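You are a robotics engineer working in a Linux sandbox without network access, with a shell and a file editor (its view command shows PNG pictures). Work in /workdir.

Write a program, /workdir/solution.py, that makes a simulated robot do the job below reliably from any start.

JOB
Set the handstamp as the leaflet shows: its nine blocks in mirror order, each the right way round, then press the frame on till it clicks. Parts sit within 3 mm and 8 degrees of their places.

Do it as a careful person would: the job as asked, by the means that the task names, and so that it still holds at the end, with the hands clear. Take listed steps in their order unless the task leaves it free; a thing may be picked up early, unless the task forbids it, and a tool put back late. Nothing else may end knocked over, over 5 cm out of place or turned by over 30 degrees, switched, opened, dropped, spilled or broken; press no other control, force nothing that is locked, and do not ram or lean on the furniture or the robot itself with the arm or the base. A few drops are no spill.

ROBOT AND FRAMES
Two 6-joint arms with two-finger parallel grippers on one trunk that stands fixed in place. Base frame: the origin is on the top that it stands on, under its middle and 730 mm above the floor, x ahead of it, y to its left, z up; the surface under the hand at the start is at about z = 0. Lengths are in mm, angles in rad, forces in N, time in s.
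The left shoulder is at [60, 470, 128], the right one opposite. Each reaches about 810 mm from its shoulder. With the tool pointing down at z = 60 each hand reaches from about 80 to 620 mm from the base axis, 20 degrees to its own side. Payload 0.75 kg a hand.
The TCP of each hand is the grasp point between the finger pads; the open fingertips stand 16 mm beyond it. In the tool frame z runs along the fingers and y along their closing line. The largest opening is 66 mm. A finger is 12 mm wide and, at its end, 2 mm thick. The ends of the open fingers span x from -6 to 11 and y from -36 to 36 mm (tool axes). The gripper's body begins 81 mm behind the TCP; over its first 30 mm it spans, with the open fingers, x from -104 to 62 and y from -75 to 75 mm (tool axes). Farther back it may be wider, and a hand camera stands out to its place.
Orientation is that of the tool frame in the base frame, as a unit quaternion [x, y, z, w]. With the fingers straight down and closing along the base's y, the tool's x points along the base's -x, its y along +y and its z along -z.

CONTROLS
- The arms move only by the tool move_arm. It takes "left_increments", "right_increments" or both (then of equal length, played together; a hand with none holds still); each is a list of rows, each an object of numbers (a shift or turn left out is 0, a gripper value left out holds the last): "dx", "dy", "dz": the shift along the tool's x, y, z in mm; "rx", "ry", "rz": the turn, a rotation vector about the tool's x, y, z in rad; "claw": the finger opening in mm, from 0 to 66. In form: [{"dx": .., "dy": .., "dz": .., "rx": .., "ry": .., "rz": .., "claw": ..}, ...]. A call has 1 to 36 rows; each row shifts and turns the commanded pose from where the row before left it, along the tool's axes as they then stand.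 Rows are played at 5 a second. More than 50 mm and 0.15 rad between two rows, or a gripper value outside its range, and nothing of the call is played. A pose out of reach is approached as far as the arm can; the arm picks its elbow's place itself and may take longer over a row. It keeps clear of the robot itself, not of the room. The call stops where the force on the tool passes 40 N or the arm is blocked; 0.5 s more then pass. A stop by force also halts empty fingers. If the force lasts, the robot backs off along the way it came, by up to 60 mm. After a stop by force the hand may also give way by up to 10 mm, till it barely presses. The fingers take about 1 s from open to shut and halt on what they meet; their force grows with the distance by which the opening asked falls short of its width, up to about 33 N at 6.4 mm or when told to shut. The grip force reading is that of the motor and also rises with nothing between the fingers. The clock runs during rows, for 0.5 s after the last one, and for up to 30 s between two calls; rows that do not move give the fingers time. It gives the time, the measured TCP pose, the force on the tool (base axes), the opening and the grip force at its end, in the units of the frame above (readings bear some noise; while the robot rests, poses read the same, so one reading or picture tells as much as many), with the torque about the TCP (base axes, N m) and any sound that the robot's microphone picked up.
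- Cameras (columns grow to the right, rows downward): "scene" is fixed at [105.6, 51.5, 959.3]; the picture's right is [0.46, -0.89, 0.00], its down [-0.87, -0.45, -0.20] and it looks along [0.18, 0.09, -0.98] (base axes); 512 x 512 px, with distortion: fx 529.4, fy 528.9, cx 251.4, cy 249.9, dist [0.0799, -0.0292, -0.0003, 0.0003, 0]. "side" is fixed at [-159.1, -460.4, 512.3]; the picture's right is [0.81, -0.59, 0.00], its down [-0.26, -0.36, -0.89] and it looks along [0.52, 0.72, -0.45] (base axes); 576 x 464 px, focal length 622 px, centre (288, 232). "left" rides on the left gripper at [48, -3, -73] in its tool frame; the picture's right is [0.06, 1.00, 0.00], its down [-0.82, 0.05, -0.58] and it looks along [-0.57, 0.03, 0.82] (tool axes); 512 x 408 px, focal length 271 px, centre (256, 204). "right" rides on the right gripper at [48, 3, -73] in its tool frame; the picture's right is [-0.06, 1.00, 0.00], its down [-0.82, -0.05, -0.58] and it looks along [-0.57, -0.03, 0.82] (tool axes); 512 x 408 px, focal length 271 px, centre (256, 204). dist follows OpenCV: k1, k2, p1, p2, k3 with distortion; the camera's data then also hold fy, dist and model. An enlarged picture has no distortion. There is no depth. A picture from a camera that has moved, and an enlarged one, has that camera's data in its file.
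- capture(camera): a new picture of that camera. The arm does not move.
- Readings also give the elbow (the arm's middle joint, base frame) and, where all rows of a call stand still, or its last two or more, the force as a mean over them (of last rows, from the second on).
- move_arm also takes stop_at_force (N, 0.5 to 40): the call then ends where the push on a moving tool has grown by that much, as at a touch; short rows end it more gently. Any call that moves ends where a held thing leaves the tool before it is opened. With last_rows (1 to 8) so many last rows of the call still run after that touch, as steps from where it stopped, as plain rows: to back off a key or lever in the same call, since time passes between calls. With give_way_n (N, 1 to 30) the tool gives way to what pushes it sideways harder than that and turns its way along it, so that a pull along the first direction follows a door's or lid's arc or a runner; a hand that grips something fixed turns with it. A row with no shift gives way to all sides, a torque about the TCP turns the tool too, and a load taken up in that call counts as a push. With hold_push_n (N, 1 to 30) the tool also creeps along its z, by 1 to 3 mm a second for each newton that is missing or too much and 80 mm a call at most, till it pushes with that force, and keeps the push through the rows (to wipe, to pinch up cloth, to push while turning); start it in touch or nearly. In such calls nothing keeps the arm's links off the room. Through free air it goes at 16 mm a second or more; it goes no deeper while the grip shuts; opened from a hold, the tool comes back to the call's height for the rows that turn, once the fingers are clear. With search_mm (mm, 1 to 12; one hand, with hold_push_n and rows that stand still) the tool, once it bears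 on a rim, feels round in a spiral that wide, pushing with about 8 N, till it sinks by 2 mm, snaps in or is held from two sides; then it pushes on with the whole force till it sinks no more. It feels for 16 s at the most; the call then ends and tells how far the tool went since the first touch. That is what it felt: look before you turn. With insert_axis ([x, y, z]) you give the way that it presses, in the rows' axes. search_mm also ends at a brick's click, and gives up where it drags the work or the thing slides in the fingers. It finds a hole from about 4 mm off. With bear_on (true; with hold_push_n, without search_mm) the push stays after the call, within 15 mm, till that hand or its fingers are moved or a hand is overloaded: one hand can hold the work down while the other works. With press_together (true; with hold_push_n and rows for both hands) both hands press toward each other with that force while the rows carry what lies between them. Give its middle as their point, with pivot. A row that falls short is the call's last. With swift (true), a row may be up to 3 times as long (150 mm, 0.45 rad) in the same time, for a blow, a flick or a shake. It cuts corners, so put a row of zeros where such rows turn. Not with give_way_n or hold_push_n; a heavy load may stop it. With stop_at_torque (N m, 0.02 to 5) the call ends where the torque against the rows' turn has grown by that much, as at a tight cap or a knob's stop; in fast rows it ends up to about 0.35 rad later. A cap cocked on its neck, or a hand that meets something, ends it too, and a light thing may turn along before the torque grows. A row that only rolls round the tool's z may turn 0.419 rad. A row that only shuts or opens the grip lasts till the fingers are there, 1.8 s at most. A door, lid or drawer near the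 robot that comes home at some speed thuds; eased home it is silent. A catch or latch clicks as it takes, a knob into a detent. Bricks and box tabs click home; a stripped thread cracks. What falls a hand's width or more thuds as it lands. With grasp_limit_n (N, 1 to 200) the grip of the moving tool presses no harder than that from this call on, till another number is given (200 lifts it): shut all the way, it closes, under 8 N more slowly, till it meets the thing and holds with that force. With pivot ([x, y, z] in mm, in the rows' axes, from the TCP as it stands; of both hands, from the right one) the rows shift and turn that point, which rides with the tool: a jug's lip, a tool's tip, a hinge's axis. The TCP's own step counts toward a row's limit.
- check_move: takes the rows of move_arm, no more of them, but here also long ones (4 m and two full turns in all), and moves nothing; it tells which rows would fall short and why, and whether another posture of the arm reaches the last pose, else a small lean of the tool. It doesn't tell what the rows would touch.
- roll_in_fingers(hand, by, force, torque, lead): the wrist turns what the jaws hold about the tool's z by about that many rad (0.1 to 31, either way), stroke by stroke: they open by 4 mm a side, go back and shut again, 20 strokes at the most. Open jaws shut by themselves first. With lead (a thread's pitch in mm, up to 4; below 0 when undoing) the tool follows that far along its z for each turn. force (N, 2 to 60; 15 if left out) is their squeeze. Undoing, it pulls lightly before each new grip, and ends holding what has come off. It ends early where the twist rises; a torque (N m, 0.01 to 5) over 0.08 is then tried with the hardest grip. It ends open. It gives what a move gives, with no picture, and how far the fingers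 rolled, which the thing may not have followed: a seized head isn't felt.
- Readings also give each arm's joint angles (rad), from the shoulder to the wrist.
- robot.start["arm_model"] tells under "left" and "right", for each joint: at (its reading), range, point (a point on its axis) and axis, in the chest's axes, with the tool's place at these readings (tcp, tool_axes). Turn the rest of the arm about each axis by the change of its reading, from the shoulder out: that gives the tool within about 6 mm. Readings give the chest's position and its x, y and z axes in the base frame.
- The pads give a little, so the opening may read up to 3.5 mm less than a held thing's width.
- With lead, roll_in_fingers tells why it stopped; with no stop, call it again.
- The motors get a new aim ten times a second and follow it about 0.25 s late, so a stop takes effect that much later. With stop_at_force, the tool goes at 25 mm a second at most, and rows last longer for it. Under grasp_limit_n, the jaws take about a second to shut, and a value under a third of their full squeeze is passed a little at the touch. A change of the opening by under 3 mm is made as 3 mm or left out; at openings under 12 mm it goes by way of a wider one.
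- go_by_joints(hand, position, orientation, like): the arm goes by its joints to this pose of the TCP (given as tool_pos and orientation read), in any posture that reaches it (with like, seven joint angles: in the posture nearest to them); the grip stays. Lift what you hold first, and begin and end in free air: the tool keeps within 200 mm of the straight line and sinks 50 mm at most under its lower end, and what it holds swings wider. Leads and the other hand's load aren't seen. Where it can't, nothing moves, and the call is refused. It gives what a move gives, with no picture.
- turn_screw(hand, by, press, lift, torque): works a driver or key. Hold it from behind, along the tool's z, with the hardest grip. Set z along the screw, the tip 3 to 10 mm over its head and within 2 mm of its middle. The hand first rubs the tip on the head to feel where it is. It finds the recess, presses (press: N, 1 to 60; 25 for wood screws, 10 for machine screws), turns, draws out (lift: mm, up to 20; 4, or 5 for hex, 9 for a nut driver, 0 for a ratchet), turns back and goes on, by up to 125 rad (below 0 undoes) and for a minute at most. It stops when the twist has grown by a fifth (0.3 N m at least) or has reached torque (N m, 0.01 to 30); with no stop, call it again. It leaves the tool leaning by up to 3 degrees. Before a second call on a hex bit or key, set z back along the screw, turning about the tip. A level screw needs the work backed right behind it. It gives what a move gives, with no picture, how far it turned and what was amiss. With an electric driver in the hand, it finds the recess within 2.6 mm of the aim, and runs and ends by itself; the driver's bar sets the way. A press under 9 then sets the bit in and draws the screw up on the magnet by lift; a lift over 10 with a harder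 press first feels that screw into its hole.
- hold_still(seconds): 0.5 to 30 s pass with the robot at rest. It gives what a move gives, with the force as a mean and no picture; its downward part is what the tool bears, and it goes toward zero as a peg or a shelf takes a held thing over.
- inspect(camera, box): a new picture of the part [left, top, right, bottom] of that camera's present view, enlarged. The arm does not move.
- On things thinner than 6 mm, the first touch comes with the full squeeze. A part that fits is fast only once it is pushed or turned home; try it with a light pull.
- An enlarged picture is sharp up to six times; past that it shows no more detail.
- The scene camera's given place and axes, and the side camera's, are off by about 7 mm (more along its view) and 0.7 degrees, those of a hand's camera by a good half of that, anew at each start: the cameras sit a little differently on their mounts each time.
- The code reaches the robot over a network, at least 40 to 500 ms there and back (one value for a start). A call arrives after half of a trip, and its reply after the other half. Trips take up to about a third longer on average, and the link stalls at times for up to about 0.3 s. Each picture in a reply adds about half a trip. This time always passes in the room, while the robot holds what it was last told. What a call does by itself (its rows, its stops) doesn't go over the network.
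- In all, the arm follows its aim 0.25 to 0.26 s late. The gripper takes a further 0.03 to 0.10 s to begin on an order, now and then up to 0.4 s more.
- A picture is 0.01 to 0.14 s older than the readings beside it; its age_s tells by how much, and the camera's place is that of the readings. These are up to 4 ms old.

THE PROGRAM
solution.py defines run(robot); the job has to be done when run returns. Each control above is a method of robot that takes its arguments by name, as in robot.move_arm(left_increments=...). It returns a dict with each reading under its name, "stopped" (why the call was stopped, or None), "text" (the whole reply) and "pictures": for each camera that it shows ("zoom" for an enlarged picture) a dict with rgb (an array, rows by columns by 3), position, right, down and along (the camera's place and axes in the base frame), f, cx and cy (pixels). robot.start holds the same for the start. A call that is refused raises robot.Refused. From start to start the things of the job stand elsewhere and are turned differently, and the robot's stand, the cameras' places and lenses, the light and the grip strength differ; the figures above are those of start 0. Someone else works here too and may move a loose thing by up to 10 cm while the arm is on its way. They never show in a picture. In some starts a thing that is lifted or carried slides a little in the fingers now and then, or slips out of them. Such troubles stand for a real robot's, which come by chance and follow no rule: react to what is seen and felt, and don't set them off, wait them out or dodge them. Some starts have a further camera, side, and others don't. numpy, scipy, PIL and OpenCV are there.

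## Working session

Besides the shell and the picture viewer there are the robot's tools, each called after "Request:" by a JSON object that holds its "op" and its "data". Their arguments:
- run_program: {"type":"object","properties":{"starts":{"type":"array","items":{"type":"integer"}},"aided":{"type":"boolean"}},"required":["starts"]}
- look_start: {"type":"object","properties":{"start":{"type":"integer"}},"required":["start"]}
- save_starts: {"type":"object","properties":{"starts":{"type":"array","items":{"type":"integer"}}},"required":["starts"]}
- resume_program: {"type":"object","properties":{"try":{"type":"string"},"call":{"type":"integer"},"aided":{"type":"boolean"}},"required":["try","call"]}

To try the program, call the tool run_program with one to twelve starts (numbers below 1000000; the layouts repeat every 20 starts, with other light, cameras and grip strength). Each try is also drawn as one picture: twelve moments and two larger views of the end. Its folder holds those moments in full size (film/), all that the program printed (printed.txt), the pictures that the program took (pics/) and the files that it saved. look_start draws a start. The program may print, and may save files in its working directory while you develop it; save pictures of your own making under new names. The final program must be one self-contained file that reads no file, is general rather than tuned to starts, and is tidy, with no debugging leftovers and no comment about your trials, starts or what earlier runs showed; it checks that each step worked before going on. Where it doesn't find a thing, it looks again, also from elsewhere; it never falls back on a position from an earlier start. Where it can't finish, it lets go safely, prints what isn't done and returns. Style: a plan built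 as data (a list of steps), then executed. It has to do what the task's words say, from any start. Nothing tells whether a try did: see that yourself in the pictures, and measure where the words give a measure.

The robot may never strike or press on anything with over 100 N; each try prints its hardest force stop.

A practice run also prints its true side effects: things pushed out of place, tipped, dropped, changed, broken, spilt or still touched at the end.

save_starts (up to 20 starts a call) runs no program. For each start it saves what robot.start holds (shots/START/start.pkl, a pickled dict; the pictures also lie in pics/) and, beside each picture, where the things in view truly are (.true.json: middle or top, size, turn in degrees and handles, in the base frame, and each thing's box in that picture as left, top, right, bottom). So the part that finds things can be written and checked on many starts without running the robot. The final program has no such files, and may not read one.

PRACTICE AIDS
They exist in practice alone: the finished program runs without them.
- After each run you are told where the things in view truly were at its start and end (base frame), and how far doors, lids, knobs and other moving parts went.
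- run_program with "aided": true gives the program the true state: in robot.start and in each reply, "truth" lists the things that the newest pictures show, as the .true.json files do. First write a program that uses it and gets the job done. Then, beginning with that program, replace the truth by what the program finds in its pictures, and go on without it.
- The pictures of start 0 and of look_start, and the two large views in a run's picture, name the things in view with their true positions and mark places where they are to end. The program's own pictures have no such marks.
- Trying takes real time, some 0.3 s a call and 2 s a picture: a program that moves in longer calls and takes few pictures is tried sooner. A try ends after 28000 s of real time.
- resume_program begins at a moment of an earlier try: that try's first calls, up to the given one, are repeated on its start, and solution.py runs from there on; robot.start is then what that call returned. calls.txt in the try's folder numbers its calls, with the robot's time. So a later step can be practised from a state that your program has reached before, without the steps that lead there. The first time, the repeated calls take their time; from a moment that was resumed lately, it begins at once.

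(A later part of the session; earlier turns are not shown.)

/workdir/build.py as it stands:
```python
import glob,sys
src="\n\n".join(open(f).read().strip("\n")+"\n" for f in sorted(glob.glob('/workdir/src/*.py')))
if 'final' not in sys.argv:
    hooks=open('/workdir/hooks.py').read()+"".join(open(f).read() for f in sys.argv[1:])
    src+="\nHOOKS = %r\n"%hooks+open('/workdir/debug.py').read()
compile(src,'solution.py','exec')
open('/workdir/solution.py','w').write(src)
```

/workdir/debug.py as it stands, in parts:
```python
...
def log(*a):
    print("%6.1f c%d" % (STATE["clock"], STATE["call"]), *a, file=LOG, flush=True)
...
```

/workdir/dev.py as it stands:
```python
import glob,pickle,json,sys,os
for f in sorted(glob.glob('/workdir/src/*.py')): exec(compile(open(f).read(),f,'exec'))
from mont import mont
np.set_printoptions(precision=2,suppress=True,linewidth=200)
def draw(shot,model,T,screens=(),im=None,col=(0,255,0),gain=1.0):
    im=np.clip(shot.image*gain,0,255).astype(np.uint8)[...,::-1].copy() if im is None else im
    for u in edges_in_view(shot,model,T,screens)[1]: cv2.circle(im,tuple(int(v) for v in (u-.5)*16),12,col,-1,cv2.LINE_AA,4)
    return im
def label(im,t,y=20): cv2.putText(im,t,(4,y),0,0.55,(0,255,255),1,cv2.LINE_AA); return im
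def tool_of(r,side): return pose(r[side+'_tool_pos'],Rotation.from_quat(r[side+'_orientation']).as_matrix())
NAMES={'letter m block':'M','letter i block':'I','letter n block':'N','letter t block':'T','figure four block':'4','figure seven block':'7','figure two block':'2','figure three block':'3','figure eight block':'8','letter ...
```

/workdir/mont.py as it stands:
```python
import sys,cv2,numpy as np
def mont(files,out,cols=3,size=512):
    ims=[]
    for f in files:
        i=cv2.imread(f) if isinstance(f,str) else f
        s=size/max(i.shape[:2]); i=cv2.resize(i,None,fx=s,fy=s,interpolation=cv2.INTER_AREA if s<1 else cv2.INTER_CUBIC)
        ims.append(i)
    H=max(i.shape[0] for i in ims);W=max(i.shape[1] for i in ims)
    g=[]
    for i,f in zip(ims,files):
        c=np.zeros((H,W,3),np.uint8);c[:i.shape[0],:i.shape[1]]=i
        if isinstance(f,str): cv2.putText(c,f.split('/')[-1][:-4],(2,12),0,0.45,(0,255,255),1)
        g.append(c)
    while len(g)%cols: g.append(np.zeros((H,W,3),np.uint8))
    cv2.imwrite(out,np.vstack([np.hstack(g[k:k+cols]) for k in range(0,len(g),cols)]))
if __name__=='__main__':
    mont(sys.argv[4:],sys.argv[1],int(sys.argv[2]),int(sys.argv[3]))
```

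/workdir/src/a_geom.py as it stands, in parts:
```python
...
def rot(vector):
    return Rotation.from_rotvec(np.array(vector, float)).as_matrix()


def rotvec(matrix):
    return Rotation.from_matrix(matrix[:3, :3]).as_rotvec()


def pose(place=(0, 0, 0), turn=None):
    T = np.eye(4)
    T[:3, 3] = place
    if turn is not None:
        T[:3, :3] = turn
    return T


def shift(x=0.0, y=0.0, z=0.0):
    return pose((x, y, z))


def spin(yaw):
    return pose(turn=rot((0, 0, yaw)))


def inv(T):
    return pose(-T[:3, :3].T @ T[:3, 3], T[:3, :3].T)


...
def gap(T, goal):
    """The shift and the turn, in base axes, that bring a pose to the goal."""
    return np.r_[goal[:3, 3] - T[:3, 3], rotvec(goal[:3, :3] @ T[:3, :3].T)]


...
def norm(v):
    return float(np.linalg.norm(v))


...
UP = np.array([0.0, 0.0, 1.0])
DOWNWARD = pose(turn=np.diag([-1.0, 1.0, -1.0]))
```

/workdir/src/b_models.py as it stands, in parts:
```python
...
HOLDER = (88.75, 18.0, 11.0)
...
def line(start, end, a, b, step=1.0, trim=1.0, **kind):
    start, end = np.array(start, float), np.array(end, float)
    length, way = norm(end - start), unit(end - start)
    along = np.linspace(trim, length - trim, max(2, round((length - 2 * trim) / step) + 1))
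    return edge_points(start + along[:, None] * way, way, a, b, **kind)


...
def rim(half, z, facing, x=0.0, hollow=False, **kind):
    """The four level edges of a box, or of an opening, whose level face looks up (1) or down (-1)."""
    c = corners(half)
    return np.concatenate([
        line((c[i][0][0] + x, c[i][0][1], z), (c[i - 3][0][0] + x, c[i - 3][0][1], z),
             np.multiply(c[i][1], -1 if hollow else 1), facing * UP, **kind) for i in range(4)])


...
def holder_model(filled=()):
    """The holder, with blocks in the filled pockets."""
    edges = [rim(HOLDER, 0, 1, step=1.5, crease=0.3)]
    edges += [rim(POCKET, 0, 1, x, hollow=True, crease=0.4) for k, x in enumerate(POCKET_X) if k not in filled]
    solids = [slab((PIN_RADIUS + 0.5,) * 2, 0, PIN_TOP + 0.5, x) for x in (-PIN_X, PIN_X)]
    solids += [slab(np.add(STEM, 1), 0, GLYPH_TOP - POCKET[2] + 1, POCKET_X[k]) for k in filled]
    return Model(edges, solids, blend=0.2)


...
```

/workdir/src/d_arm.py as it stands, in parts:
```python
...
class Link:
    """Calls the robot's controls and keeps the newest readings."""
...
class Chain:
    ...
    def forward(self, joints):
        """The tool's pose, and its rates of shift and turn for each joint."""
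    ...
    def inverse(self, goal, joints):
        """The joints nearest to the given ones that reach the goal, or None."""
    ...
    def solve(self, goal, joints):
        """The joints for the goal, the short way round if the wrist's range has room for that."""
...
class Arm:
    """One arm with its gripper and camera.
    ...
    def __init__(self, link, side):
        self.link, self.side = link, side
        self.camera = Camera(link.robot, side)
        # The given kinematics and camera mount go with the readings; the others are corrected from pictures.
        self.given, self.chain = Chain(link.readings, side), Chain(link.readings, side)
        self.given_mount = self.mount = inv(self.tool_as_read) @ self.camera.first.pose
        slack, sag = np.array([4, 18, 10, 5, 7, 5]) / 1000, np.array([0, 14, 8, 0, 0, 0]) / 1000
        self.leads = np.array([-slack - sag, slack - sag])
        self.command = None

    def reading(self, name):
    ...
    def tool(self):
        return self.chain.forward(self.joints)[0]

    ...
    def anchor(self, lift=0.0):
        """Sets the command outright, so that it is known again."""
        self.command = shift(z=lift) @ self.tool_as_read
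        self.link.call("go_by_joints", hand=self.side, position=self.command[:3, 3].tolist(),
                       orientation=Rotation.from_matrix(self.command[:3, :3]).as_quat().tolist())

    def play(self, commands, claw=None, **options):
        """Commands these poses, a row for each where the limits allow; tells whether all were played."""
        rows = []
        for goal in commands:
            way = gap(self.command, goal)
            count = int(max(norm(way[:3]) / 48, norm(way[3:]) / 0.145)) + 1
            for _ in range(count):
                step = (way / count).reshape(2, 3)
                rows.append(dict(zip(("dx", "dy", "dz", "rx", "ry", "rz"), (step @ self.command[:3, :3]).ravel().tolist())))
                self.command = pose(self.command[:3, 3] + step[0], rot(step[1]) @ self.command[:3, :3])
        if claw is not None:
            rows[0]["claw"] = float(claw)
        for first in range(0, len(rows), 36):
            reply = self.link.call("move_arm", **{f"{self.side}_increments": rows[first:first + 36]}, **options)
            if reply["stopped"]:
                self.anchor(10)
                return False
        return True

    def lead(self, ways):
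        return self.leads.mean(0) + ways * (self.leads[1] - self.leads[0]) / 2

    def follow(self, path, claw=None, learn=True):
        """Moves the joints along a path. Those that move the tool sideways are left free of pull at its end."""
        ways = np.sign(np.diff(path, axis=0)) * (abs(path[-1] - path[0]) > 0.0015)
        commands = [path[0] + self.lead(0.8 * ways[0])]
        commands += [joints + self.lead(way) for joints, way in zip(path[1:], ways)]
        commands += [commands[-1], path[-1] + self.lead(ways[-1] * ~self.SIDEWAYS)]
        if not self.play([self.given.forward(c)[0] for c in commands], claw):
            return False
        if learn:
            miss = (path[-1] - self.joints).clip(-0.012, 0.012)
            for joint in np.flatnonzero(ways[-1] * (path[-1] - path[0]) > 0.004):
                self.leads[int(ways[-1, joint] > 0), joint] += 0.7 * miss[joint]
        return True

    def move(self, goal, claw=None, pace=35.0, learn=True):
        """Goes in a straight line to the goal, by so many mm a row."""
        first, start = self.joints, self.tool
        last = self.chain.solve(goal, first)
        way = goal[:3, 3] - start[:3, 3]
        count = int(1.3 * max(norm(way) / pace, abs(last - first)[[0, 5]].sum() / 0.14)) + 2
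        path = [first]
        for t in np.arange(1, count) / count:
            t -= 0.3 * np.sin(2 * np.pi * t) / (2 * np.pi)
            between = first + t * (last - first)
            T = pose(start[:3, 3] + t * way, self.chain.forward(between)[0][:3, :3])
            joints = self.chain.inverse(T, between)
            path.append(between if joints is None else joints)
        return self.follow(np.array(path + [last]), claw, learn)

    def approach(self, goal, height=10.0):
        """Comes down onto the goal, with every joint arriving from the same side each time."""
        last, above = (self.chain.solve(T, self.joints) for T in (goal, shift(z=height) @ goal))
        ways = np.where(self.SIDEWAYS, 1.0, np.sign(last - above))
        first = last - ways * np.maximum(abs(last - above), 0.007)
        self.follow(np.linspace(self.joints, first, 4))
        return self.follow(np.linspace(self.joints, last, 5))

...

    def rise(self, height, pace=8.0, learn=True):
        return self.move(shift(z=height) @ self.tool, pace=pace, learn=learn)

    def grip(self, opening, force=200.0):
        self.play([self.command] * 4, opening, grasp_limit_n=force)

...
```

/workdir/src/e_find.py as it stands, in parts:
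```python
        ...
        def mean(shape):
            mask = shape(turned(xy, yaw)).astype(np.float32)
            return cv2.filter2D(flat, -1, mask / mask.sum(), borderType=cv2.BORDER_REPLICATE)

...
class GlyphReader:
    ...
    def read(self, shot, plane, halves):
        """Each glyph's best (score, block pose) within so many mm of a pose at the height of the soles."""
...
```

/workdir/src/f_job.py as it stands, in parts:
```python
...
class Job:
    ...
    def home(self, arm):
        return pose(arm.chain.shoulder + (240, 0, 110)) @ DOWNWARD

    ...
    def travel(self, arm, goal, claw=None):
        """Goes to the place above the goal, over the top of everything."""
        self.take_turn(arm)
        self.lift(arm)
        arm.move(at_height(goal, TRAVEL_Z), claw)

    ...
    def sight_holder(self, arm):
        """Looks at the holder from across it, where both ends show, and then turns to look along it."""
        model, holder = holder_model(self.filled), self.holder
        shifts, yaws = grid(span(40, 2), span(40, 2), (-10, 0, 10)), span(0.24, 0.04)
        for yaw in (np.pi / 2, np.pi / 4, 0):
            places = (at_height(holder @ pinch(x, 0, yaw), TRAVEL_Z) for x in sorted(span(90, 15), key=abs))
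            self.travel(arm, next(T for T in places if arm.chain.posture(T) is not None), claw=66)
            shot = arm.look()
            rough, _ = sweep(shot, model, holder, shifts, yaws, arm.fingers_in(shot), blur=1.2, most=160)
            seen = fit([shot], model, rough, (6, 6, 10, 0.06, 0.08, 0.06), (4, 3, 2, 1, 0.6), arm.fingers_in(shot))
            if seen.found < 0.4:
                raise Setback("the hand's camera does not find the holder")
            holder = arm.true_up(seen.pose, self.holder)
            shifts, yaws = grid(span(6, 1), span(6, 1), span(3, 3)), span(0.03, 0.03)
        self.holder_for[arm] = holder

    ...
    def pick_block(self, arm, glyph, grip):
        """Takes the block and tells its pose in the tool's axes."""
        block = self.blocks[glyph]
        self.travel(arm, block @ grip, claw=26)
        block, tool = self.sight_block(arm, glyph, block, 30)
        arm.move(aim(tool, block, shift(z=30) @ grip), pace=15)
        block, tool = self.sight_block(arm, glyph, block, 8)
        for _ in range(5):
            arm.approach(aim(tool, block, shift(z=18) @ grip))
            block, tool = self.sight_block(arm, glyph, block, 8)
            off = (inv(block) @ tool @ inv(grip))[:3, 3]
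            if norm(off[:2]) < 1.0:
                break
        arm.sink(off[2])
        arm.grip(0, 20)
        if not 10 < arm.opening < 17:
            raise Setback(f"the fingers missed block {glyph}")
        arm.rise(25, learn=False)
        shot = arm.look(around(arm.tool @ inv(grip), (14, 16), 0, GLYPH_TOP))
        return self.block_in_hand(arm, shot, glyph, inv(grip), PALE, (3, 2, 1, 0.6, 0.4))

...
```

View /workdir/v/a.png

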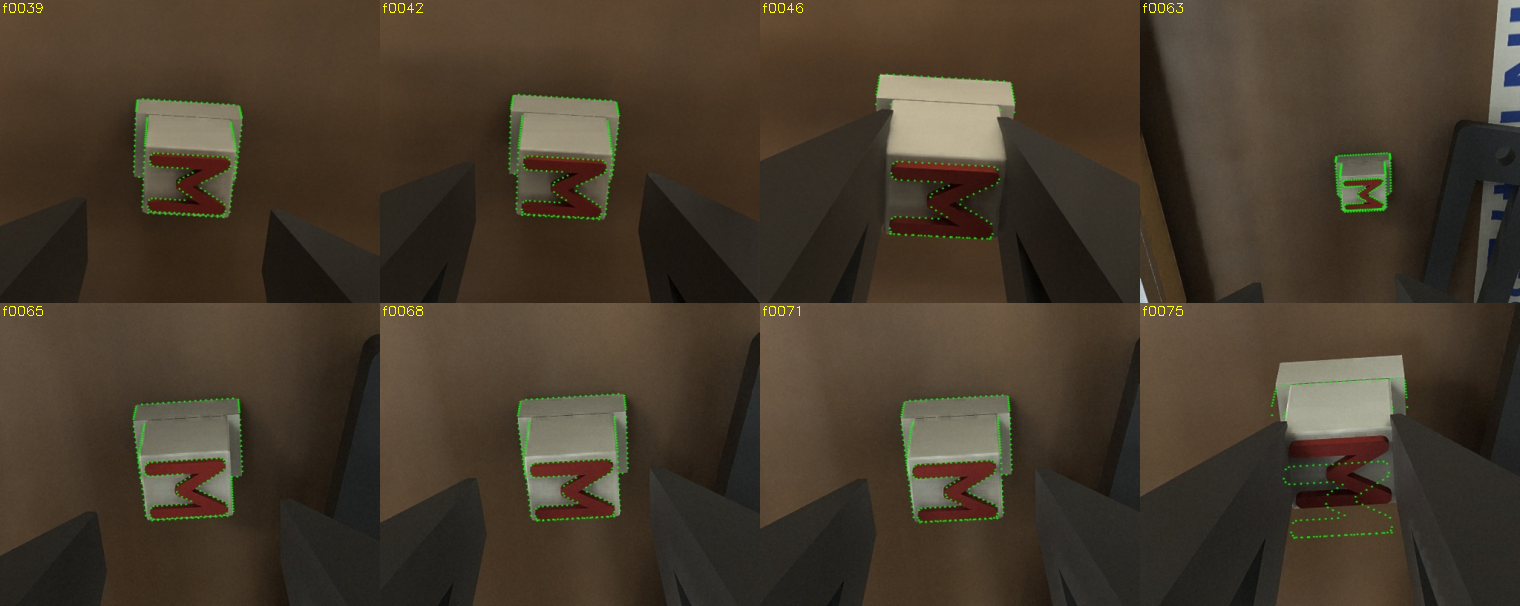

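```bash
cd /workdir && cat >> dev.py <<'E'
def replies(run):
    f=open(glob.glob(f'/workdir/runs/{run}*')[0]+'/replies.pkl','rb');out=[]
    try:
        while 1: out.append(pickle.load(f))
    except EOFError: return out
class Fake:
    def __init__(s,start): s.start=start
def joint_log(run,side,a,b):
    R=replies(run);L=Link(Fake(R[0][2]));arm=Arm(L,side);cmd=None
    for i,(n,kw,r) in enumerate(R[1:],1):
        if 'clock' in r: L.readings=r
        if n=='go_by_joints' and kw['hand']==side: cmd=pose(kw['position'],Rotation.from_quat(kw['orientation']).as_matrix())
        if n=='move_arm' and side+'_increments' in kw:
            for w in kw[side+'_increments']: cmd=cmd@pose([w.get(k,0) for k in('dx','dy','dz')],rot([w.get(k,0) for k in('rx','ry','rz')]))
            if a<=i<=b:
                q=arm.joints;c=arm.given.inverse(cmd,q);print(i,r['clock'],len(kw[side+'_increments']),'q',(q*1000).round(1),'c-q',((c-q)*1000).round(1),np.array(r[side+'_tool_pos']))
E
python3 - <<'E'
exec(open('/workdir/dev.py').read())
joint_log('011','right',60,75);print();joint_log('011','left',36,58)
E
```

```text
61 128.0 36 q [1084.1  576.7 1018.    51.7 1506.5 2630.3] c-q [  1.1  -0.5 -23.5  -1.1   7.3   2. ] [294.8  -4.2 140.4]
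62 129.4 3 q [1091.8  620.7  948.3   46.8 1534.2 2669.2] c-q [ -2.9  -7.5 -10.9  -2.9  -0.2  -5.3] [296.3   5.2 138.4]
64 132.7 10 q [1084.3  626.8 1161.1   16.2 1304.1 2668.2] c-q [ -0.8 -26.9   7.3  -0.1  -9.5  -1.9] [303.7  -2.6  71.8]
66 135.2 6 q [1077.3  626.6 1171.1    6.5 1299.4 2654.5] c-q [ -0.7 -20.3   1.9   1.4  -7.1   2.3] [307.8  -6.7  68.9]
67 137.4 7 q [1087.8  637.4 1183.9   17.4 1273.7 2670. ] c-q [-4.  -8.2  4.4 -1.6 -8.3 -4.6] [301.5  -2.3  59.6]
69 139.9 6 q [1075.1  636.4 1164.3   15.6 1299.7 2659.1] c-q [ -1.  -42.2  -9.4  -4.2   0.9  -1.7] [307.8  -5.4  65.8]
70 142.2 7 q [1083.5  636.8 1196.2   20.5 1263.4 2664.8] c-q [ -1.9 -23.2  -7.6  -3.4   2.2  -0.3] [302.4  -4.2  56.4]
72 144.7 6 q [1083.1  637.1 1217.    21.1 1225.  2665. ] c-q [-1.5 -9.4 -2.7 -3.7  0.6 -1.2] [303.4  -2.7  50.4]
73 146.7 4 q [1083.2  638.  1216.3   20.7 1229.  2665.1] c-q [ -1.6 -10.3  -2.   -3.4  -3.4  -1.3] [303.1  -3.3  50.1]
74 149.3 9 q [1083.4  620.1 1178.8   18.5 1290.8 2661.7] c-q [ -2.1 -46.4 -15.1   0.8   5.8   0.3] [302.9  -4.1  70.1]

36 70.2 18 q [ 897.7  162.1 1670.2   -3.4 1280.8  915.4] c-q [ -3.1 -34.   -4.9   3.2   3.6  -1.6] [311.7 155.7 137.1]
38 73.5 10 q [ 901.3  204.9 1846.1   14.8 1071.5  954.3] c-q [ 0.1 -2.9 -2.2 -3.5  3.7  4.3] [299.7 163.3  71.2]
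40 76.0 6 q [ 892.1  202.1 1859.7    0.5 1056.8  948.5] c-q [  1.8 -36.1   1.7   0.9  -3.    3. ] [303.5 168.3  68.7]
41 78.2 7 q [ 902.8  218.4 1881.7    8.5 1014.1  961.8] c-q [-1.  -3.5 -2.3  0.6  4.4 -2.7] [299.1 165.   56.7]
43 80.9 7 q [ 902.1  246.8 1901.4    8.3  968.4  961.3] c-q [-0.3 -2.7  0.9  1.1 -1.9 -2.8] [299.3 165.3  40.8]
44 83.1 4 q [ 901.6  249.6 1902.7   10.   965.6  959.6] c-q [ 0.2 -5.5 -0.4 -0.6  0.9 -1.1] [299.1 165.4  39.4]
45 85.7 9 q [ 901.8  207.9 1868.4    9.5 1036.4  960.1] c-q [ -0.4 -36.  -17.9   0.   12.9   0.6] [299.8 164.4  64.2]
47 89.2 11 q [ 903.4  120.3 1732.6   10.2 1260.   959.8] c-q [ -1.8 -36.9 -15.3  -1.5   5.6   2.6] [299.4 163.4 135.4]
48 93.8 19 q [1099.2  703.1  815.3   -1.8 1609.3 -366. ] c-q [  0.3  -7.8 -11.3  -0.2   3.   -0.7] [306.6 -12.4 134.2]
49 96.8 11 q [1099.2  719.4 1024.8   -4.9 1385.4 -365.5] c-q [ 0.4 -6.1 -3.1  2.9 -0.7 -1. ] [306.5 -10.9  62.8]
50 98.8 6 q [1090.1  720.2 1021.    -7.4 1386.5 -373.3] c-q [  2.5 -21.7 -10.6  -1.7  -4.4  -0.1] [311.6  -9.   63.5]
51 101.0 7 q [1101.2  731.3 1038.1   -3.3 1358.3 -365. ] c-q [-0.6 -9.6  1.5  0.6 -3.4 -1.4] [305.8 -12.6  52.5]
52 102.2 2 q [1100.9  732.3 1048.5   -3.7 1345.9 -365.1] c-q [-0.3 -7.2 -1.5  1.  -1.7 -1.2] [305.9 -12.2  48.9]
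53 103.4 2 q [1100.8  737.6 1049.3   -3.6 1338.4 -365.2] c-q [-0.2 -9.   4.8  0.9 -4.9 -1.2] [306.3 -13.   45.8]
54 104.5 2 q [1100.6  742.  1054.5   -3.3 1331.  -365.3] c-q [-0.  -9.7  6.5  0.6 -8.  -1. ] [306.2 -12.7  41.9]
55 105.7 2 q [1100.4  744.  1062.8   -3.1 1317.6 -365.4] c-q [ 0.2 -7.8  4.7  0.4 -5.1 -0.9] [306.4 -12.9  38.4]
56 106.9 2 q [1100.3  743.8 1063.4   -2.9 1312.4 -365.4] c-q [  0.2  -3.5  10.5   0.2 -10.2  -0.8] [306.8 -13.7  38.4]
57 108.7 4 q [1100.4  752.8 1067.7   -2.8 1305.3 -365.4] c-q [  0.2 -12.6   6.1   0.1  -3.1  -0.8] [306.5 -13.2  32.2]
58 111.3 9 q [1101.1  743.9 1028.7   -4.3 1366.1 -365. ] c-q [ -0.4 -50.9 -16.    1.4   8.7  -1.2] [306.  -12.4  48.4]
```

```bash
cd /workdir && python3 - <<'E'
s=open('src/d_arm.py').read()
a=s.index('    def follow(');b=s.index('    def move(')
s=s[:a]+'''    def follow(self, path, claw=None, gain=0.6):
        """Moves the joints along a path. Those that move the tool sideways are left free of pull at its end."""
        ways = np.sign(np.diff(path, axis=0)) * (np.ptp(path, axis=0) > 0.0015)
        commands = [path[0] + self.lead(0.8 * ways[0])]
        commands += [joints + self.lead(way) for joints, way in zip(path[1:], ways)]
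        commands += [commands[-1], path[-1] + self.lead(ways[-1] * ~self.SIDEWAYS)]
        self.aimed = path[-1]
        if not self.play([self.given.forward(c)[0] for c in commands], claw):
            return False
        miss = (path[-1] - self.joints).clip(-0.015, 0.015)
        for joint in np.flatnonzero(ways[-1] * (path[-1] - path[0]) > 0.004):
            self.leads[int(ways[-1, joint] > 0), joint] += gain * miss[joint]
        return True

'''+s[b:]
s=s.replace("claw, learn)\n\n    def approach","claw, 0.6 * learn)\n\n    def approach")
a=s.index('    def approach(');b=s.index('    def rise(')
s=s[:a]+'''    def approach(self, goal, height=10.0, rows=4, gain=0.5):
        """Comes down onto the goal, with every joint arriving from the same side each time."""
        last, above, below = (self.chain.solve(shift(z=z) @ goal, self.joints) for z in (0, height, -5))
        ways = np.where(self.SIDEWAYS, 1.0, np.sign(below - last))
        first = last - ways * np.maximum(ways * (last - above), 0.009)
        for _ in range(3):
            self.follow(np.linspace(self.joints, first, 4))
            if (ways * (last - self.joints)).min() > 0.003:
                break
        return self.follow(np.linspace(first, last, rows + 1), gain=gain)

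    def sink(self, depth, pace=2.5):
        """Carries on straight down after an approach."""
        last = self.chain.solve(shift(z=-depth) @ self.chain.forward(self.aimed)[0], self.aimed)
        return self.follow(np.linspace(self.aimed, last, int(depth / pace) + 2), gain=0.0)

'''+s[b:]
s=s.replace("        self.command = None\n","        self.command, self.aimed = None, None\n")
open('src/d_arm.py','w').write(s)
E
cat > x_rep.py <<'E'
def run(robot):
    job=Job(robot)
    for arm in job.arms:
        arm.anchor(); arm.move(job.home(arm))
    for arm,p in ((job.arms[1],(240,30,130)),(job.arms[0],(240,60,130))):
        goal=pose(p)@spin(-np.pi/2)@DOWNWARD
        job.travel(arm,goal)
        for height,rows in ((10,4),(10,12),(20,4),(5,2),(10,1)):
            for i in range(3): arm.approach(goal,height,rows)
            for gain in (0,.5):
                A=[];B=[]
                for i in range(8):
                    arm.approach(goal,height,rows,gain);a=gap(goal,arm.tool)*np.repeat([1,57.3],3)
                    robot.hold_still(seconds=0.8)
                    arm.sink(3);b=gap(goal,arm.tool)*np.repeat([1,57.3],3);A.append(a);B.append(b-a)
                log(arm.side,height,rows,gain,'mean',np.mean(A,0)[[0,1,2,5]],'sd',np.std(A,0)[[0,1,2,5]],'sink',np.mean(B,0)[[0,1,2,5]],np.std(B,0)[[0,1,2,5]])
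        log((arm.leads*1000).round().tolist())
Arm.approach=_ap;Arm.sink=_si
E
sed -i '1i _ap,_si=Arm.approach,Arm.sink' hooks.py && python3 build.py x_rep.py
```

```text
(no output)
```

Request:
{"op": "run_program", "data": {"starts": [3,9]}}

```text
start 3: the program ran to its end; ended at 1426 s after 719 calls; force stops 0; side effects: none; picture: runs/012_start3/film.png
truly, at the start (base frame, mm): letter m block middle [299.0, 168.0, 23.0], turned -3.0 degrees; letter i block middle [270.0, -160.0, 23.0], turned -178.0 degrees; letter n block middle [209.0, -184.0, 23.0], turned 138.0 degrees; letter t block middle [221.0, 188.0, 23.0], turned -104.0 degrees; figure four block middle [270.0, -215.0, 23.0], turned -79.0 degrees; figure seven block middle [205.0, 140.0, 23.0], turned -84.0 degrees; figure two block middle [280.0, 266.0, 23.0], turned -67.0 degrees; figure three block middle [302.0, 70.0, 23.0], turned -51.0 degrees; figure eight block middle [228.0, -240.0, 23.0], turned -133.0 degrees; retaining frame middle [344.0, -84.0, 15.0], turned -101.0 degrees; letter k block middle [270.0, -270.0, 23.0], turned -96.0 degrees; type holder middle [220.0, -10.0, 40.0], turned -90.0 degrees; type board middle [280.0, -10.0, 27.0], turned -90.0 degrees; handstamp leaflet middle [560.0, 5.0, 133.0], turned -87.0 degrees; figure six block middle [205.0, -270.0, 23.0], turned -83.0 degrees; letter a block middle [205.0, 250.0, 23.0], turned -76.0 degrees
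truly, at the end (base frame, mm): letter m block middle [299.0, 168.0, 23.0], turned -3.0 degrees; letter i block middle [270.0, -160.0, 23.0], turned -178.0 degrees; letter n block middle [209.0, -184.0, 23.0], turned 138.0 degrees; letter t block middle [221.0, 188.0, 23.0], turned -104.0 degrees; figure four block middle [270.0, -215.0, 23.0], turned -79.0 degrees; figure seven block middle [205.0, 140.0, 23.0], turned -84.0 degrees; figure two block middle [280.0, 266.0, 23.0], turned -67.0 degrees; figure three block middle [302.0, 70.0, 23.0], turned -51.0 degrees; figure eight block middle [228.0, -240.0, 23.0], turned -133.0 degrees; retaining frame middle [344.0, -84.0, 15.0], turned -101.0 degrees; type holder middle [220.0, -10.0, 40.0], turned -90.0 degrees; type board middle [280.0, -10.0, 27.0], turned -90.0 degrees; letter a block middle [205.0, 250.0, 23.0], turned -76.0 degrees; letter k block middle [270.0, -270.0, 23.0], turned -96.0 degrees; figure six block middle [205.0, -270.0, 23.0], turned -83.0 degrees; handstamp leaflet middle [560.0, 5.0, 133.0], turned -87.0 degrees

start 9: the program ran to its end; ended at 1271 s after 723 calls; force stops 0; side effects: none; picture: runs/012_start9/film.png
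truly, at the start (base frame, mm): letter m block middle [325.0, 167.0, 23.0], turned -165.0 degrees; letter i block middle [338.0, -114.0, 23.0], turned 180.0 degrees; letter n block middle [205.0, -160.0, 23.0], turned -102.0 degrees; letter t block middle [205.0, 195.0, 23.0], turned -99.0 degrees; figure four block middle [323.0, -176.0, 23.0], turned 72.0 degrees; figure seven block middle [205.0, 140.0, 23.0], turned -84.0 degrees; figure two block middle [279.0, 313.0, 23.0], turned -38.0 degrees; figure three block middle [261.0, 119.0, 23.0], turned 109.0 degrees; figure eight block middle [227.0, -216.0, 23.0], turned -2.0 degrees; retaining frame middle [378.0, 15.0, 15.0], turned -77.0 degrees; letter k block middle [270.0, -270.0, 23.0], turned -96.0 degrees; letter a block middle [205.0, 250.0, 23.0], turned -76.0 degrees; handstamp leaflet middle [537.0, 66.0, 133.0], turned -92.0 degrees; figure six block middle [205.0, -270.0, 23.0], turned -83.0 degrees; type holder middle [220.0, -10.0, 40.0], turned -90.0 degrees; type board middle [280.0, -10.0, 27.0], turned -90.0 degrees
truly, at the end (base frame, mm): letter m block middle [325.0, 167.0, 23.0], turned -165.0 degrees; letter i block middle [338.0, -114.0, 23.0], turned 180.0 degrees; letter n block middle [205.0, -160.0, 23.0], turned -102.0 degrees; letter t block middle [205.0, 195.0, 23.0], turned -99.0 degrees; figure four block middle [323.0, -176.0, 23.0], turned 72.0 degrees; figure seven block middle [205.0, 140.0, 23.0], turned -84.0 degrees; figure two block middle [279.0, 313.0, 23.0], turned -38.0 degrees; figure three block middle [261.0, 119.0, 23.0], turned 109.0 degrees; figure eight block middle [227.0, -216.0, 23.0], turned -2.0 degrees; retaining frame middle [378.0, 15.0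, 15.0], turned -77.0 degrees; type holder middle [220.0, -10.0, 40.0], turned -90.0 degrees; type board middle [280.0, -10.0, 27.0], turned -90.0 degrees; letter a block middle [205.0, 250.0, 23.0], turned -76.0 degrees; handstamp leaflet middle [537.0, 66.0, 133.0], turned -92.0 degrees; letter k block middle [270.0, -270.0, 23.0], turned -96.0 degrees; figure six block middle [205.0, -270.0, 23.0], turned -83.0 degrees
```

```bash
cd /workdir && cat runs/012*/log.txt runs/013*/log.txt | cut -c13-
```

```text
ight 10 4 0 mean [-0.1  -0.14  0.4  -0.06] sd [0.4  0.22 0.94 0.08] sink [ 0.06  0.15 -0.59 -0.01] [0.25 0.29 0.68 0.01]
ight 10 4 0.5 mean [-0.08 -0.03  0.25 -0.03] sd [0.4  0.17 1.3  0.1 ] sink [-0.03  0.06 -2.02  0.08] [0.17 0.28 2.32 0.14]
right 10 12 0 mean [ 1.23  0.72 -2.63 -0.05] sd [0.51 0.56 2.11 0.09] sink [ 0.01  0.05 -1.62 -0.02] [0.2  0.57 1.24 0.04]
right 10 12 0.5 mean [ 1.    0.4  -1.52 -0.07] sd [0.58 0.35 1.77 0.1 ] sink [-0.08 -0.02 -1.71  0.04] [0.26 0.31 1.54 0.1 ]
right 20 4 0 mean [ 0.13  0.41  0.06 -0.06] sd [0.44 0.3  1.42 0.05] sink [ 0.08  0.13 -2.74  0.04] [0.11 0.2  1.75 0.09]
right 20 4 0.5 mean [ 0.15  0.05  0.11 -0.03] sd [0.67 0.41 0.5  0.11] sink [-0.2  -0.37 -3.06  0.04] [0.09 0.35 2.31 0.12]
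right 5 2 0 mean [ 0.29 -0.02 -0.19 -0.05] sd [0.31 0.28 0.72 0.08] sink [-0.08  0.23 -2.65  0.01] [0.2  0.36 1.47 0.02]
right 5 2 0.5 mean [ 0.33 -0.01 -0.26  0.01] sd [0.28 0.34 0.86 0.11] sink [-0.31 -0.04 -2.17  0.11] [0.28 0.47 2.45 0.18]
right 10 1 0 mean [-0.36  0.81  0.1  -0.03] sd [0.46 0.31 0.54 0.05] sink [-0.03  0.02 -3.54  0.  ] [0.22 0.28 1.38 0.01]
right 10 1 0.5 mean [ 0.    0.22 -0.   -0.05] sd [0.5  0.48 0.66 0.13] sink [-0.23 -0.12 -2.14  0.01] [0.24 0.41 2.04 0.04]
[[10.0, -67.0, 22.0, -16.0, -13.0, -4.0], [15.0, -27.0, 31.0, -9.0, -7.0, 5.0]]
left 10 4 0 mean [ 0.38 -0.03 -1.18 -0.01] sd [0.42 0.25 0.92 0.08] sink [ 0.01 -0.16 -2.82 -0.  ] [0.25 0.37 0.55 0.02]
left 10 4 0.5 mean [ 0.44 -0.03 -0.56  0.03] sd [0.66 0.32 0.82 0.06] sink [ 0.19 -0.29 -2.48  0.  ] [0.3  0.52 0.83 0.02]
left 10 12 0 mean [ 2.1  -0.5   1.01  0.04] sd [1.2  0.23 0.83 0.11] sink [-0.07 -0.16 -3.02  0.01] [0.28 0.18 0.66 0.06]
left 10 12 0.5 mean [ 1.55 -0.37  0.95  0.06] sd [1.22 0.32 1.28 0.12] sink [-0.36  0.2  -3.54  0.01] [0.63 0.53 1.3  0.02]
left 20 4 0 mean [-0.57  0.55 -0.55  0.05] sd [0.39 0.23 0.5  0.1 ] sink [ 0.3  -0.33 -2.81  0.03] [0.2  0.28 0.52 0.03]
left 20 4 0.5 mean [-0.33  0.11 -0.18  0.02] sd [0.36 0.27 0.41 0.14] sink [ 0.18 -0.19 -3.13  0.03] [0.24 0.33 1.1  0.03]
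left 5 2 0 mean [ 0.4  -0.13  0.46  0.04] sd [0.39 0.44 0.31 0.05] sink [ 0.11 -0.13 -3.48 -0.  ] [0.26 0.43 0.85 0.02]
left 5 2 0.5 mean [ 0.02  0.13 -0.16 -0.06] sd [0.34 0.31 0.67 0.07] sink [ 0.   -0.1  -3.19 -0.01] [0.3  0.32 1.02 0.03]
left 10 1 0 mean [-0.06  0.08 -0.29 -0.01] sd [0.31 0.3  0.55 0.07] sink [ 0.02  0.08 -2.93  0.01] [0.21 0.3  0.42 0.02]
left 10 1 0.5 mean [-0.16  0.14  0.02 -0.04] sd [0.48 0.17 0.62 0.17] sink [ 0.17 -0.27 -3.08  0.02] [0.22 0.41 0.62 0.04]
[[10.0, -42.0, -6.0, 4.0, 6.0, 8.0], [15.0, -8.0, 11.0, 12.0, 16.0, 13.0]]
END real 658
ight 10 4 0 mean [-0.84 -0.6   0.1  -0.02] sd [0.68 0.35 0.69 0.16] sink [ 0.06  0.01 -1.41 -0.01] [0.28 0.41 1.74 0.04]
ight 10 4 0.5 mean [-0.55 -0.22 -0.02  0.01] sd [0.74 0.47 1.06 0.18] sink [ 0.01  0.21 -1.95 -0.01] [0.42 0.95 1.72 0.22]
right 10 12 0 mean [ 0.47  0.29 -2.34 -0.01] sd [0.43 0.43 1.81 0.17] sink [ 0.19  0.06 -1.66  0.01] [0.52 0.65 1.19 0.03]
right 10 12 0.5 mean [ 0.43  0.06 -1.63 -0.05] sd [0.63 0.57 1.5  0.14] sink [ 0.05 -0.44 -1.42  0.04] [0.55 0.74 2.06 0.11]
right 20 4 0 mean [ 1.32 -0.37 -0.67 -0.  ] sd [0.54 0.55 1.56 0.1 ] sink [-0.19 -0.02 -2.07  0.02] [0.29 0.44 1.72 0.02]
right 20 4 0.5 mean [ 0.13 -0.13  0.07 -0.04] sd [0.56 0.4  1.18 0.13] sink [-0.26 -0.39 -2.53  0.02] [0.5  0.7  2.99 0.03]
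right 5 2 0 mean [-0.42 -0.18  0.31 -0.16] sd [0.45 0.42 0.84 0.12] sink [ 0.02 -0.12 -1.09  0.01] [0.17 0.36 0.54 0.11]
right 5 2 0.5 mean [-0.29 -0.34 -0.23 -0.03] sd [0.56 0.89 1.37 0.15] sink [ 0.3   0.33 -0.75  0.03] [0.59 1.15 1.61 0.12]
right 10 1 0 mean [-0.44 -0.09 -1.61  0.01] sd [0.97 0.84 1.27 0.12] sink [ 0.19 -0.07 -1.68 -0.01] [0.45 0.78 1.29 0.02]
right 10 1 0.5 mean [ 0.13  0.06 -0.15  0.01] sd [0.86 0.89 1.75 0.08] sink [-0.21 -0.36 -2.73  0.01] [0.6  0.84 1.56 0.02]
[[7.0, -57.0, 0.0, -17.0, -3.0, -1.0], [12.0, -16.0, 12.0, -11.0, 1.0, 7.0]]
left 10 4 0 mean [ 0.15 -0.07 -0.94 -0.01] sd [0.43 0.48 0.86 0.14] sink [ 0.14 -0.19 -2.76 -0.04] [0.26 0.27 0.85 0.12]
left 10 4 0.5 mean [ 0.46  0.1  -0.51  0.04] sd [0.73 0.4  0.57 0.09] sink [-0.04  0.24 -2.86  0.  ] [0.35 0.62 1.06 0.02]
left 10 12 0 mean [ 2.4   0.19  0.92 -0.  ] sd [0.89 0.5  0.93 0.09] sink [ 0.02 -0.37 -2.51 -0.02] [0.22 0.33 0.69 0.04]
left 10 12 0.5 mean [ 1.6  -0.02  0.86  0.05] sd [1.32 0.36 0.61 0.14] sink [-0.09  0.05 -3.5   0.  ] [0.35 0.43 1.17 0.02]
left 20 4 0 mean [-0.    0.15 -0.38 -0.04] sd [0.54 0.5  0.7  0.08] sink [ 0.21 -0.14 -3.02  0.  ] [0.25 0.36 1.02 0.01]
left 20 4 0.5 mean [-0.36  0.    0.01 -0.07] sd [0.47 0.76 0.51 0.13] sink [ 0.04  0.11 -3.93  0.01] [0.26 0.51 1.68 0.01]
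left 5 2 0 mean [0.04 0.1  0.65 0.16] sd [0.6  0.34 0.6  0.1 ] sink [ 0.12 -0.2  -2.73 -0.05] [0.28 0.26 0.66 0.1 ]
left 5 2 0.5 mean [-0.03 -0.07  0.13  0.04] sd [0.46 0.67 0.81 0.09] sink [ 0.09 -0.13 -3.24 -0.  ] [0.25 0.77 1.25 0.02]
left 10 1 0 mean [-0.67  0.85 -0.8   0.02] sd [0.87 0.57 0.9  0.04] sink [ 0.33 -0.4  -2.51  0.02] [0.26 0.6  0.6  0.02]
left 10 1 0.5 mean [ 0.01  0.13 -0.07 -0.01] sd [0.93 0.38 0.54 0.13] sink [ 0.38  0.04 -3.1   0.01] [0.51 0.39 0.69 0.11]
[[9.0, -33.0, -18.0, 5.0, 13.0, 4.0], [15.0, -2.0, 0.0, 15.0, 22.0, 12.0]]
END real 600cat: 'runs/013*/log.txt': No such file or directory
```

```bash
cd /workdir && python3 - <<'E'
exec(open('/workdir/dev.py').read())
from scipy.linalg import expm
R=replies('012_start3');side='right'
L=Link(Fake(R[0][2]));arm=Arm(L,side)
def screw(d,r):
    M=np.zeros((4,4));M[:3,3]=d;M[:3,:3]=[[0,-r[2],r[1]],[r[2],0,-r[0]],[-r[1],r[0],0]];return expm(M)
H={'plain':lambda d,r:pose(d,rot(r)),'turnfirst':lambda d,r:pose(turn=rot(r))@pose(d),'screw':screw,
 'round1,3':lambda d,r:pose(d.round(1),rot(r.round(3))),'round2,4':lambda d,r:pose(d.round(2),rot(r.round(4))),
 'euler':lambda d,r:pose(d,Rotation.from_euler('xyz',r).as_matrix()),'eulerI':lambda d,r:pose(d,Rotation.from_euler('XYZ',r).as_matrix())}
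for name,f in H.items():
    out=[]
    for i,(n,kw,r) in enumerate(R[1:],1):
        if 'clock' in r: L.readings=r
        if n=='go_by_joints' and kw['hand']==side: cmd=pose(kw['position'],Rotation.from_quat(kw['orientation']).as_matrix())
        if n=='move_arm' and side+'_increments' in kw:
            for w in kw[side+'_increments']: cmd=cmd@f(np.array([w[k] for k in('dx','dy','dz')]),np.array([w[k] for k in('rx','ry','rz')]))
            out.append(gap(arm.tool_as_read,cmd)*np.repeat([1,1000],3))
    out=np.array(out)[2:];print(name,*[x.mean(0).round(1) for x in np.array_split(out,5)])
print(R[100][2]['text']);print(R[100][1])
E
```

```text
plain [  1.    0.7  15.3  30.4 -10.6   0.3] [ -0.6  -0.9  17.2  30.1 -15.6   3.3] [ -3.8  -2.   17.4  26.4 -22.2   7.2] [ -4.5  -1.4  15.8  23.6 -23.5   8.9] [ -4.8  -2.2  15.7  21.5 -22.6  11.6]
turnfirst [ 15.1 -10.7  16.4  30.4 -10.6   0.3] [  0.5 -39.3  18.5  30.1 -15.6   3.3] [-16.8 -68.1  18.6  26.4 -22.2   7.2] [-31.3 -94.   17.6  23.6 -23.5   8.9] [ -45.9 -120.6   19.3   21.5  -22.6   11.6]
screw [  8.1  -4.9  15.8  30.4 -10.6   0.3] [ -0.1 -20.   17.8  30.1 -15.6   3.3] [-10.3 -34.9  17.9  26.4 -22.2   7.2] [-17.9 -47.6  16.6  23.6 -23.5   8.9] [-25.4 -61.4  17.3  21.5 -22.6  11.6]
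round1,3 [  0.6   0.3  15.   19.9 -19.3  -2.5] [  0.4   1.   15.8 -44.4 -24.8  -1.1] [ -0.    1.9  15.3 -82.7 -40.6  -8.8] [  0.2   1.4  15.  -74.1 -50.8 -18.4] [ -0.3   1.5  16.  -78.8 -48.4 -14.1]
round2,4 [  1.    0.7  15.2  30.8 -11.    0. ] [ -0.7  -1.   17.2  34.1 -16.5   1.4] [ -3.7  -2.1  17.3  34.4 -22.6   4.5] [ -4.3  -1.4  15.6  32.4 -24.4   7. ] [ -4.7  -2.3  15.4  30.4 -24.1  10.7]
euler [  0.9   0.7  15.5  31.2 -10.7  -4. ] [ -0.7  -0.8  17.4  31.1 -15.3 -10.6] [ -4.   -1.8  17.6  27.7 -21.5 -16.2] [ -4.6  -1.2  16.   25.2 -22.4 -24.2] [ -5.8  -2.1  15.8  23.8 -20.6 -31.9]
eulerI [  1.1   0.7  15.1  29.7 -10.6   4.5] [ -0.5  -0.9  17.   29.1 -16.   17.2] [ -3.7  -2.1  17.2  25.2 -23.1  30.6] [ -4.3  -1.6  15.6  22.1 -24.7  42.1] [ -3.9  -2.3  15.5  19.2 -24.7  55. ]
clock: 216.6
left_tool_pos: [294.7, 470.2, 241.6]
left_orientation: [0.001, 1.0, -0.001, 0.005]
left_ft_force: [-0.3, -0.5, 0.6]
left_mean force: [0.17, -0.12, -0.35]
left_ft_torque: [0.01, -0.03, 0.03]
left_grip_width: 66.0
left_finger_force: 0.0
left_joint angles: [-0.002, -0.417, 0.0, 1.939, 0.002, 1.611, -0.003]
left_elbow: [-6.9, 470.1, 426.1]
right_tool_pos: [241.1, 30.6, 126.8]
right_orientation: [0.706, 0.708, -0.002, -0.001]
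right_ft_force: [-0.2, -0.5, 1.9]
right_mean force: [0.02, 0.09, 1.09]
right_ft_torque: [-0.11, -0.01, -0.01]
right_grip_width: 66.0
right_finger_force: 0.1
right_joint angles: [1.222, 0.668, 0.0, 0.901, 0.003, 1.573, 2.791]
right_elbow: [139.1, -251.0, 326.1]
chest position: [0.1, 0.1, 127.9]
chest axes: [[1.0, 0.0, 0.0], [0.0, 1.0, 0.0], [0.0, 0.0, 1.0]]
{'seconds': 0.8}
```

```bash
cd /workdir && python3 - <<'E'
exec(open('/workdir/dev.py').read())
for run,side in(('012_start3','right'),('012_start9','left')):
  R=replies(run)
  L=Link(Fake(R[0][2]));arm=Arm(L,side)
  H={'r.none':lambda r:r,'r.4':lambda r:r.round(4),'deg.1':lambda r:np.radians(np.degrees(r).round(1)),'deg.2':lambda r:np.radians(np.degrees(r).round(2)),'r.3':lambda r:r.round(3),
   'small':lambda r:r*(norm(r)>1e-3),'sig3':lambda r:np.array([float('%.3g'%v) for v in r])}
  for name,f in H.items():
    out=[]
    for i,(n,kw,r) in enumerate(R[1:],1):
        if 'clock' in r: L.readings=r
        if n=='go_by_joints' and kw['hand']==side: cmd=pose(kw['position'],Rotation.from_quat(kw['orientation']).as_matrix())
        if n=='move_arm' and side+'_increments' in kw:
            for w in kw[side+'_increments']: cmd=cmd@pose(np.array([w[k] for k in('dx','dy','dz')]).round(1),rot(f(np.array([w[k] for k in('rx','ry','rz')]))))
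            out.append(gap(arm.tool_as_read,cmd)*np.repeat([1,1000],3))
    out=np.array(out)[2:];print(name,*[x.mean(0).round(1) for x in np.array_split(out,5)])
E
```

```text
r.none [  0.7   0.5  16.3  30.4 -10.6   0.3] [  0.5   0.5  17.1  30.1 -15.6   3.3] [  0.4   0.4  16.6  26.4 -22.2   7.2] [  0.5   0.7  16.2  23.6 -23.5   8.9] [  0.7   0.4  15.4  21.5 -22.6  11.6]
r.4 [  0.7   0.5  16.3  30.8 -11.    0. ] [  0.6   0.5  17.1  34.1 -16.5   1.4] [  0.5   0.3  16.6  34.4 -22.6   4.5] [  0.5   0.6  16.2  32.4 -24.4   7. ] [  0.7   0.3  15.3  30.4 -24.1  10.7]
deg.1 [ 2.3  0.3 15.5 36.9  3.1 -9.4] [  3.   -0.3  16.   95.   96.7 -17.9] [  5.   -2.1  14.9 157.4 168.5 -26.3] [  3.8  -0.7  14.8 160.8 167.4 -37. ] [  3.6  -1.1  11.7 145.  154.6 -35. ]
deg.2 [  0.1   0.4  16.3  31.1 -11.4   1.4] [ -0.    0.4  17.   32.4 -12.    1.4] [ -0.    0.2  16.5  31.8 -12.    1.6] [ -0.    0.6  16.1  31.6 -11.7   1. ] [  0.    0.2  15.2  29.9 -11.2   0.9]
r.3 [  0.6   0.3  15.   19.9 -19.3  -2.5] [  0.4   1.   15.8 -44.4 -24.8  -1.1] [ -0.    1.9  15.3 -82.7 -40.6  -8.8] [  0.2   1.4  15.  -74.1 -50.8 -18.4] [ -0.3   1.5  16.  -78.8 -48.4 -14.1]
small [ 0.4  0.4 16.3 33.2 -8.7  0.6] [  0.3   0.4  17.1  37.2 -14.    3.7] [  0.2   0.2  16.6  36.8 -21.9   6.4] [  0.3   0.5  16.2  39.9 -25.2   5.9] [  0.3   0.1  15.   43.1 -26.1   6.3]
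sig3 [  0.6   0.5  16.3  30.4 -10.6   0.6] [  0.5   0.5  17.1  30.1 -15.6   3.7] [  0.4   0.4  16.6  26.5 -22.3   7.6] [  0.4   0.7  16.2  24.  -23.7   9.4] [  0.6   0.4  15.4  21.6 -22.8  12. ]
r.none [  0.2  -0.8   9.7 -22.   -9.4  -0.2] [  0.   -1.    8.8 -13.2  -0.1  -2.2] [ 0.2 -0.7  9.4 -7.1  5.3 -3. ] [ 0.2 -0.8  9.2 -5.6  6.2 -2.6] [ 0.3 -0.9  8.8 -6.2  6.2 -2.1]
r.4 [  0.1  -0.7   9.7 -22.7  -8.2  -0.8] [ -0.   -0.9   8.8 -12.4   6.3  -4.2] [ 0.2 -0.7  9.4 -4.8 12.8 -5.3] [ 0.1 -0.8  9.2 -2.5 13.6 -4.3] [ 0.3 -0.9  8.8 -3.  13.5 -3.2]
deg.1 [  1.2  -0.5   8.5  -8.  -19.4 -21.4] [   0.5   -0.9    7.6   29.  -100.5  -62. ] [  -0.4   -1.2    8.    73.1 -168.2  -94.9] [   0.6   -1.2    7.9   98.5 -185.   -99.6] [   0.6   -1.2    7.6  101.7 -185.6  -94.6]
deg.2 [  0.3  -0.8   9.8 -21.9  -9.3  -0.5] [  0.1  -1.    8.9 -19.6  -7.7  -0.5] [  0.2  -0.7   9.4 -20.8  -9.3  -0.4] [  0.2  -0.8   9.2 -20.4  -9.   -0.4] [  0.4  -0.9   8.9 -20.3  -8.5  -1.8]
r.3 [ -0.5  -0.4   9.2 -13.3 -17.6 -11.6] [ -0.6  -0.8   8.3  13.   13.4 -39.4] [ -0.2  -0.7   8.9  25.2  45.4 -53.8] [ -0.3  -0.7   8.6  22.7  51.3 -56.1] [ -0.2  -0.7   8.3  19.   53.8 -55. ]
small [ -0.1  -0.6   9.7 -20.   -7.7  -0.7] [ -0.6  -0.8   8.8   2.2 -81.4 -18.8] [  -1.4   -0.7    9.2   19.3 -150.9  -34.6] [  -0.6   -0.7    9.    20.8 -149.9  -34.6] [  -0.6   -0.8    8.7   20.2 -149.8  -34.7]
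sig3 [  0.2  -0.8   9.7 -22.1  -9.4  -0.2] [  0.   -1.    8.8 -13.4  -0.1  -2.2] [ 0.2 -0.7  9.4 -7.2  5.3 -3. ] [ 0.2 -0.8  9.2 -5.7  6.1 -2.6] [ 0.3 -0.9  8.8 -6.2  6.  -2.1]
```

```bash
cd /workdir && python3 - <<'E'
s=open('src/d_arm.py').read()
a=s.index('            way = gap(self.command, goal)\n');b=s.index('        if claw is not None:')
s=s[:a]+'''            way = gap(self.command, goal)
            for left in range(int(max(norm(way[:3]) / 48, norm(way[3:]) / 0.145)) + 1, 0, -1):
                step = inv(self.command) @ goal
                # The robot takes shifts to a tenth of a mm and turns to a hundredth of a degree.
                move, turn = np.round(step[:3, 3] / left, 1), np.radians(np.round(np.degrees(rotvec(step) / left), 2))
                rows.append(dict(zip(("dx", "dy", "dz", "rx", "ry", "rz"), np.r_[move, turn].tolist())))
                self.command = self.command @ pose(move, rot(turn))
'''+s[b:]
open('src/d_arm.py','w').write(s)
s=open('src/b_models.py').read()
s=s.replace("edges = [rim(HOLDER, 0, 1, step=1.5, crease=0.3)]","edges = [rim(HOLDER, 0, 1, step=1.5, crease=0.3)]\n    edges += [line((-55, s * HOLDER[1], -HOLDER[2]), (55, s * HOLDER[1], -HOLDER[2]), (0, s, 0), -UP, step=3.0)\n              for s in (1, -1)]")
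open('src/b_models.py','w').write(s)
s=open('src/f_job.py').read()
s=s.replace("for yaw in (np.pi / 2, np.pi / 4, 0):","for yaw, roll in ((np.pi / 2, 0.001), (np.pi / 4, 0.003), (0, 0.05)):")
s=s.replace("(6, 6, 10, 0.06, 0.08, 0.06)","(6, 6, 10, roll, 0.08, 0.06)")
s=s.replace('''        arm.sink(off[2])
        arm.grip(0, 20)
''','''        level = tool[2, 3] - off[2]
        arm.sink(arm.chain.forward(arm.aimed)[0][2, 3] - level)
        for _ in range(3):
            if arm.tool[2, 3] > level + 1.5:
                arm.sink(0.8 * (arm.tool[2, 3] - level))
        arm.grip(0, 20)
''')
s=s.replace("if norm(off[:2]) < 1.0:","if norm(off[:2]) < 1.5:")
open('src/f_job.py','w').write(s)
E
python3 build.py
```

```text
(no output)
```

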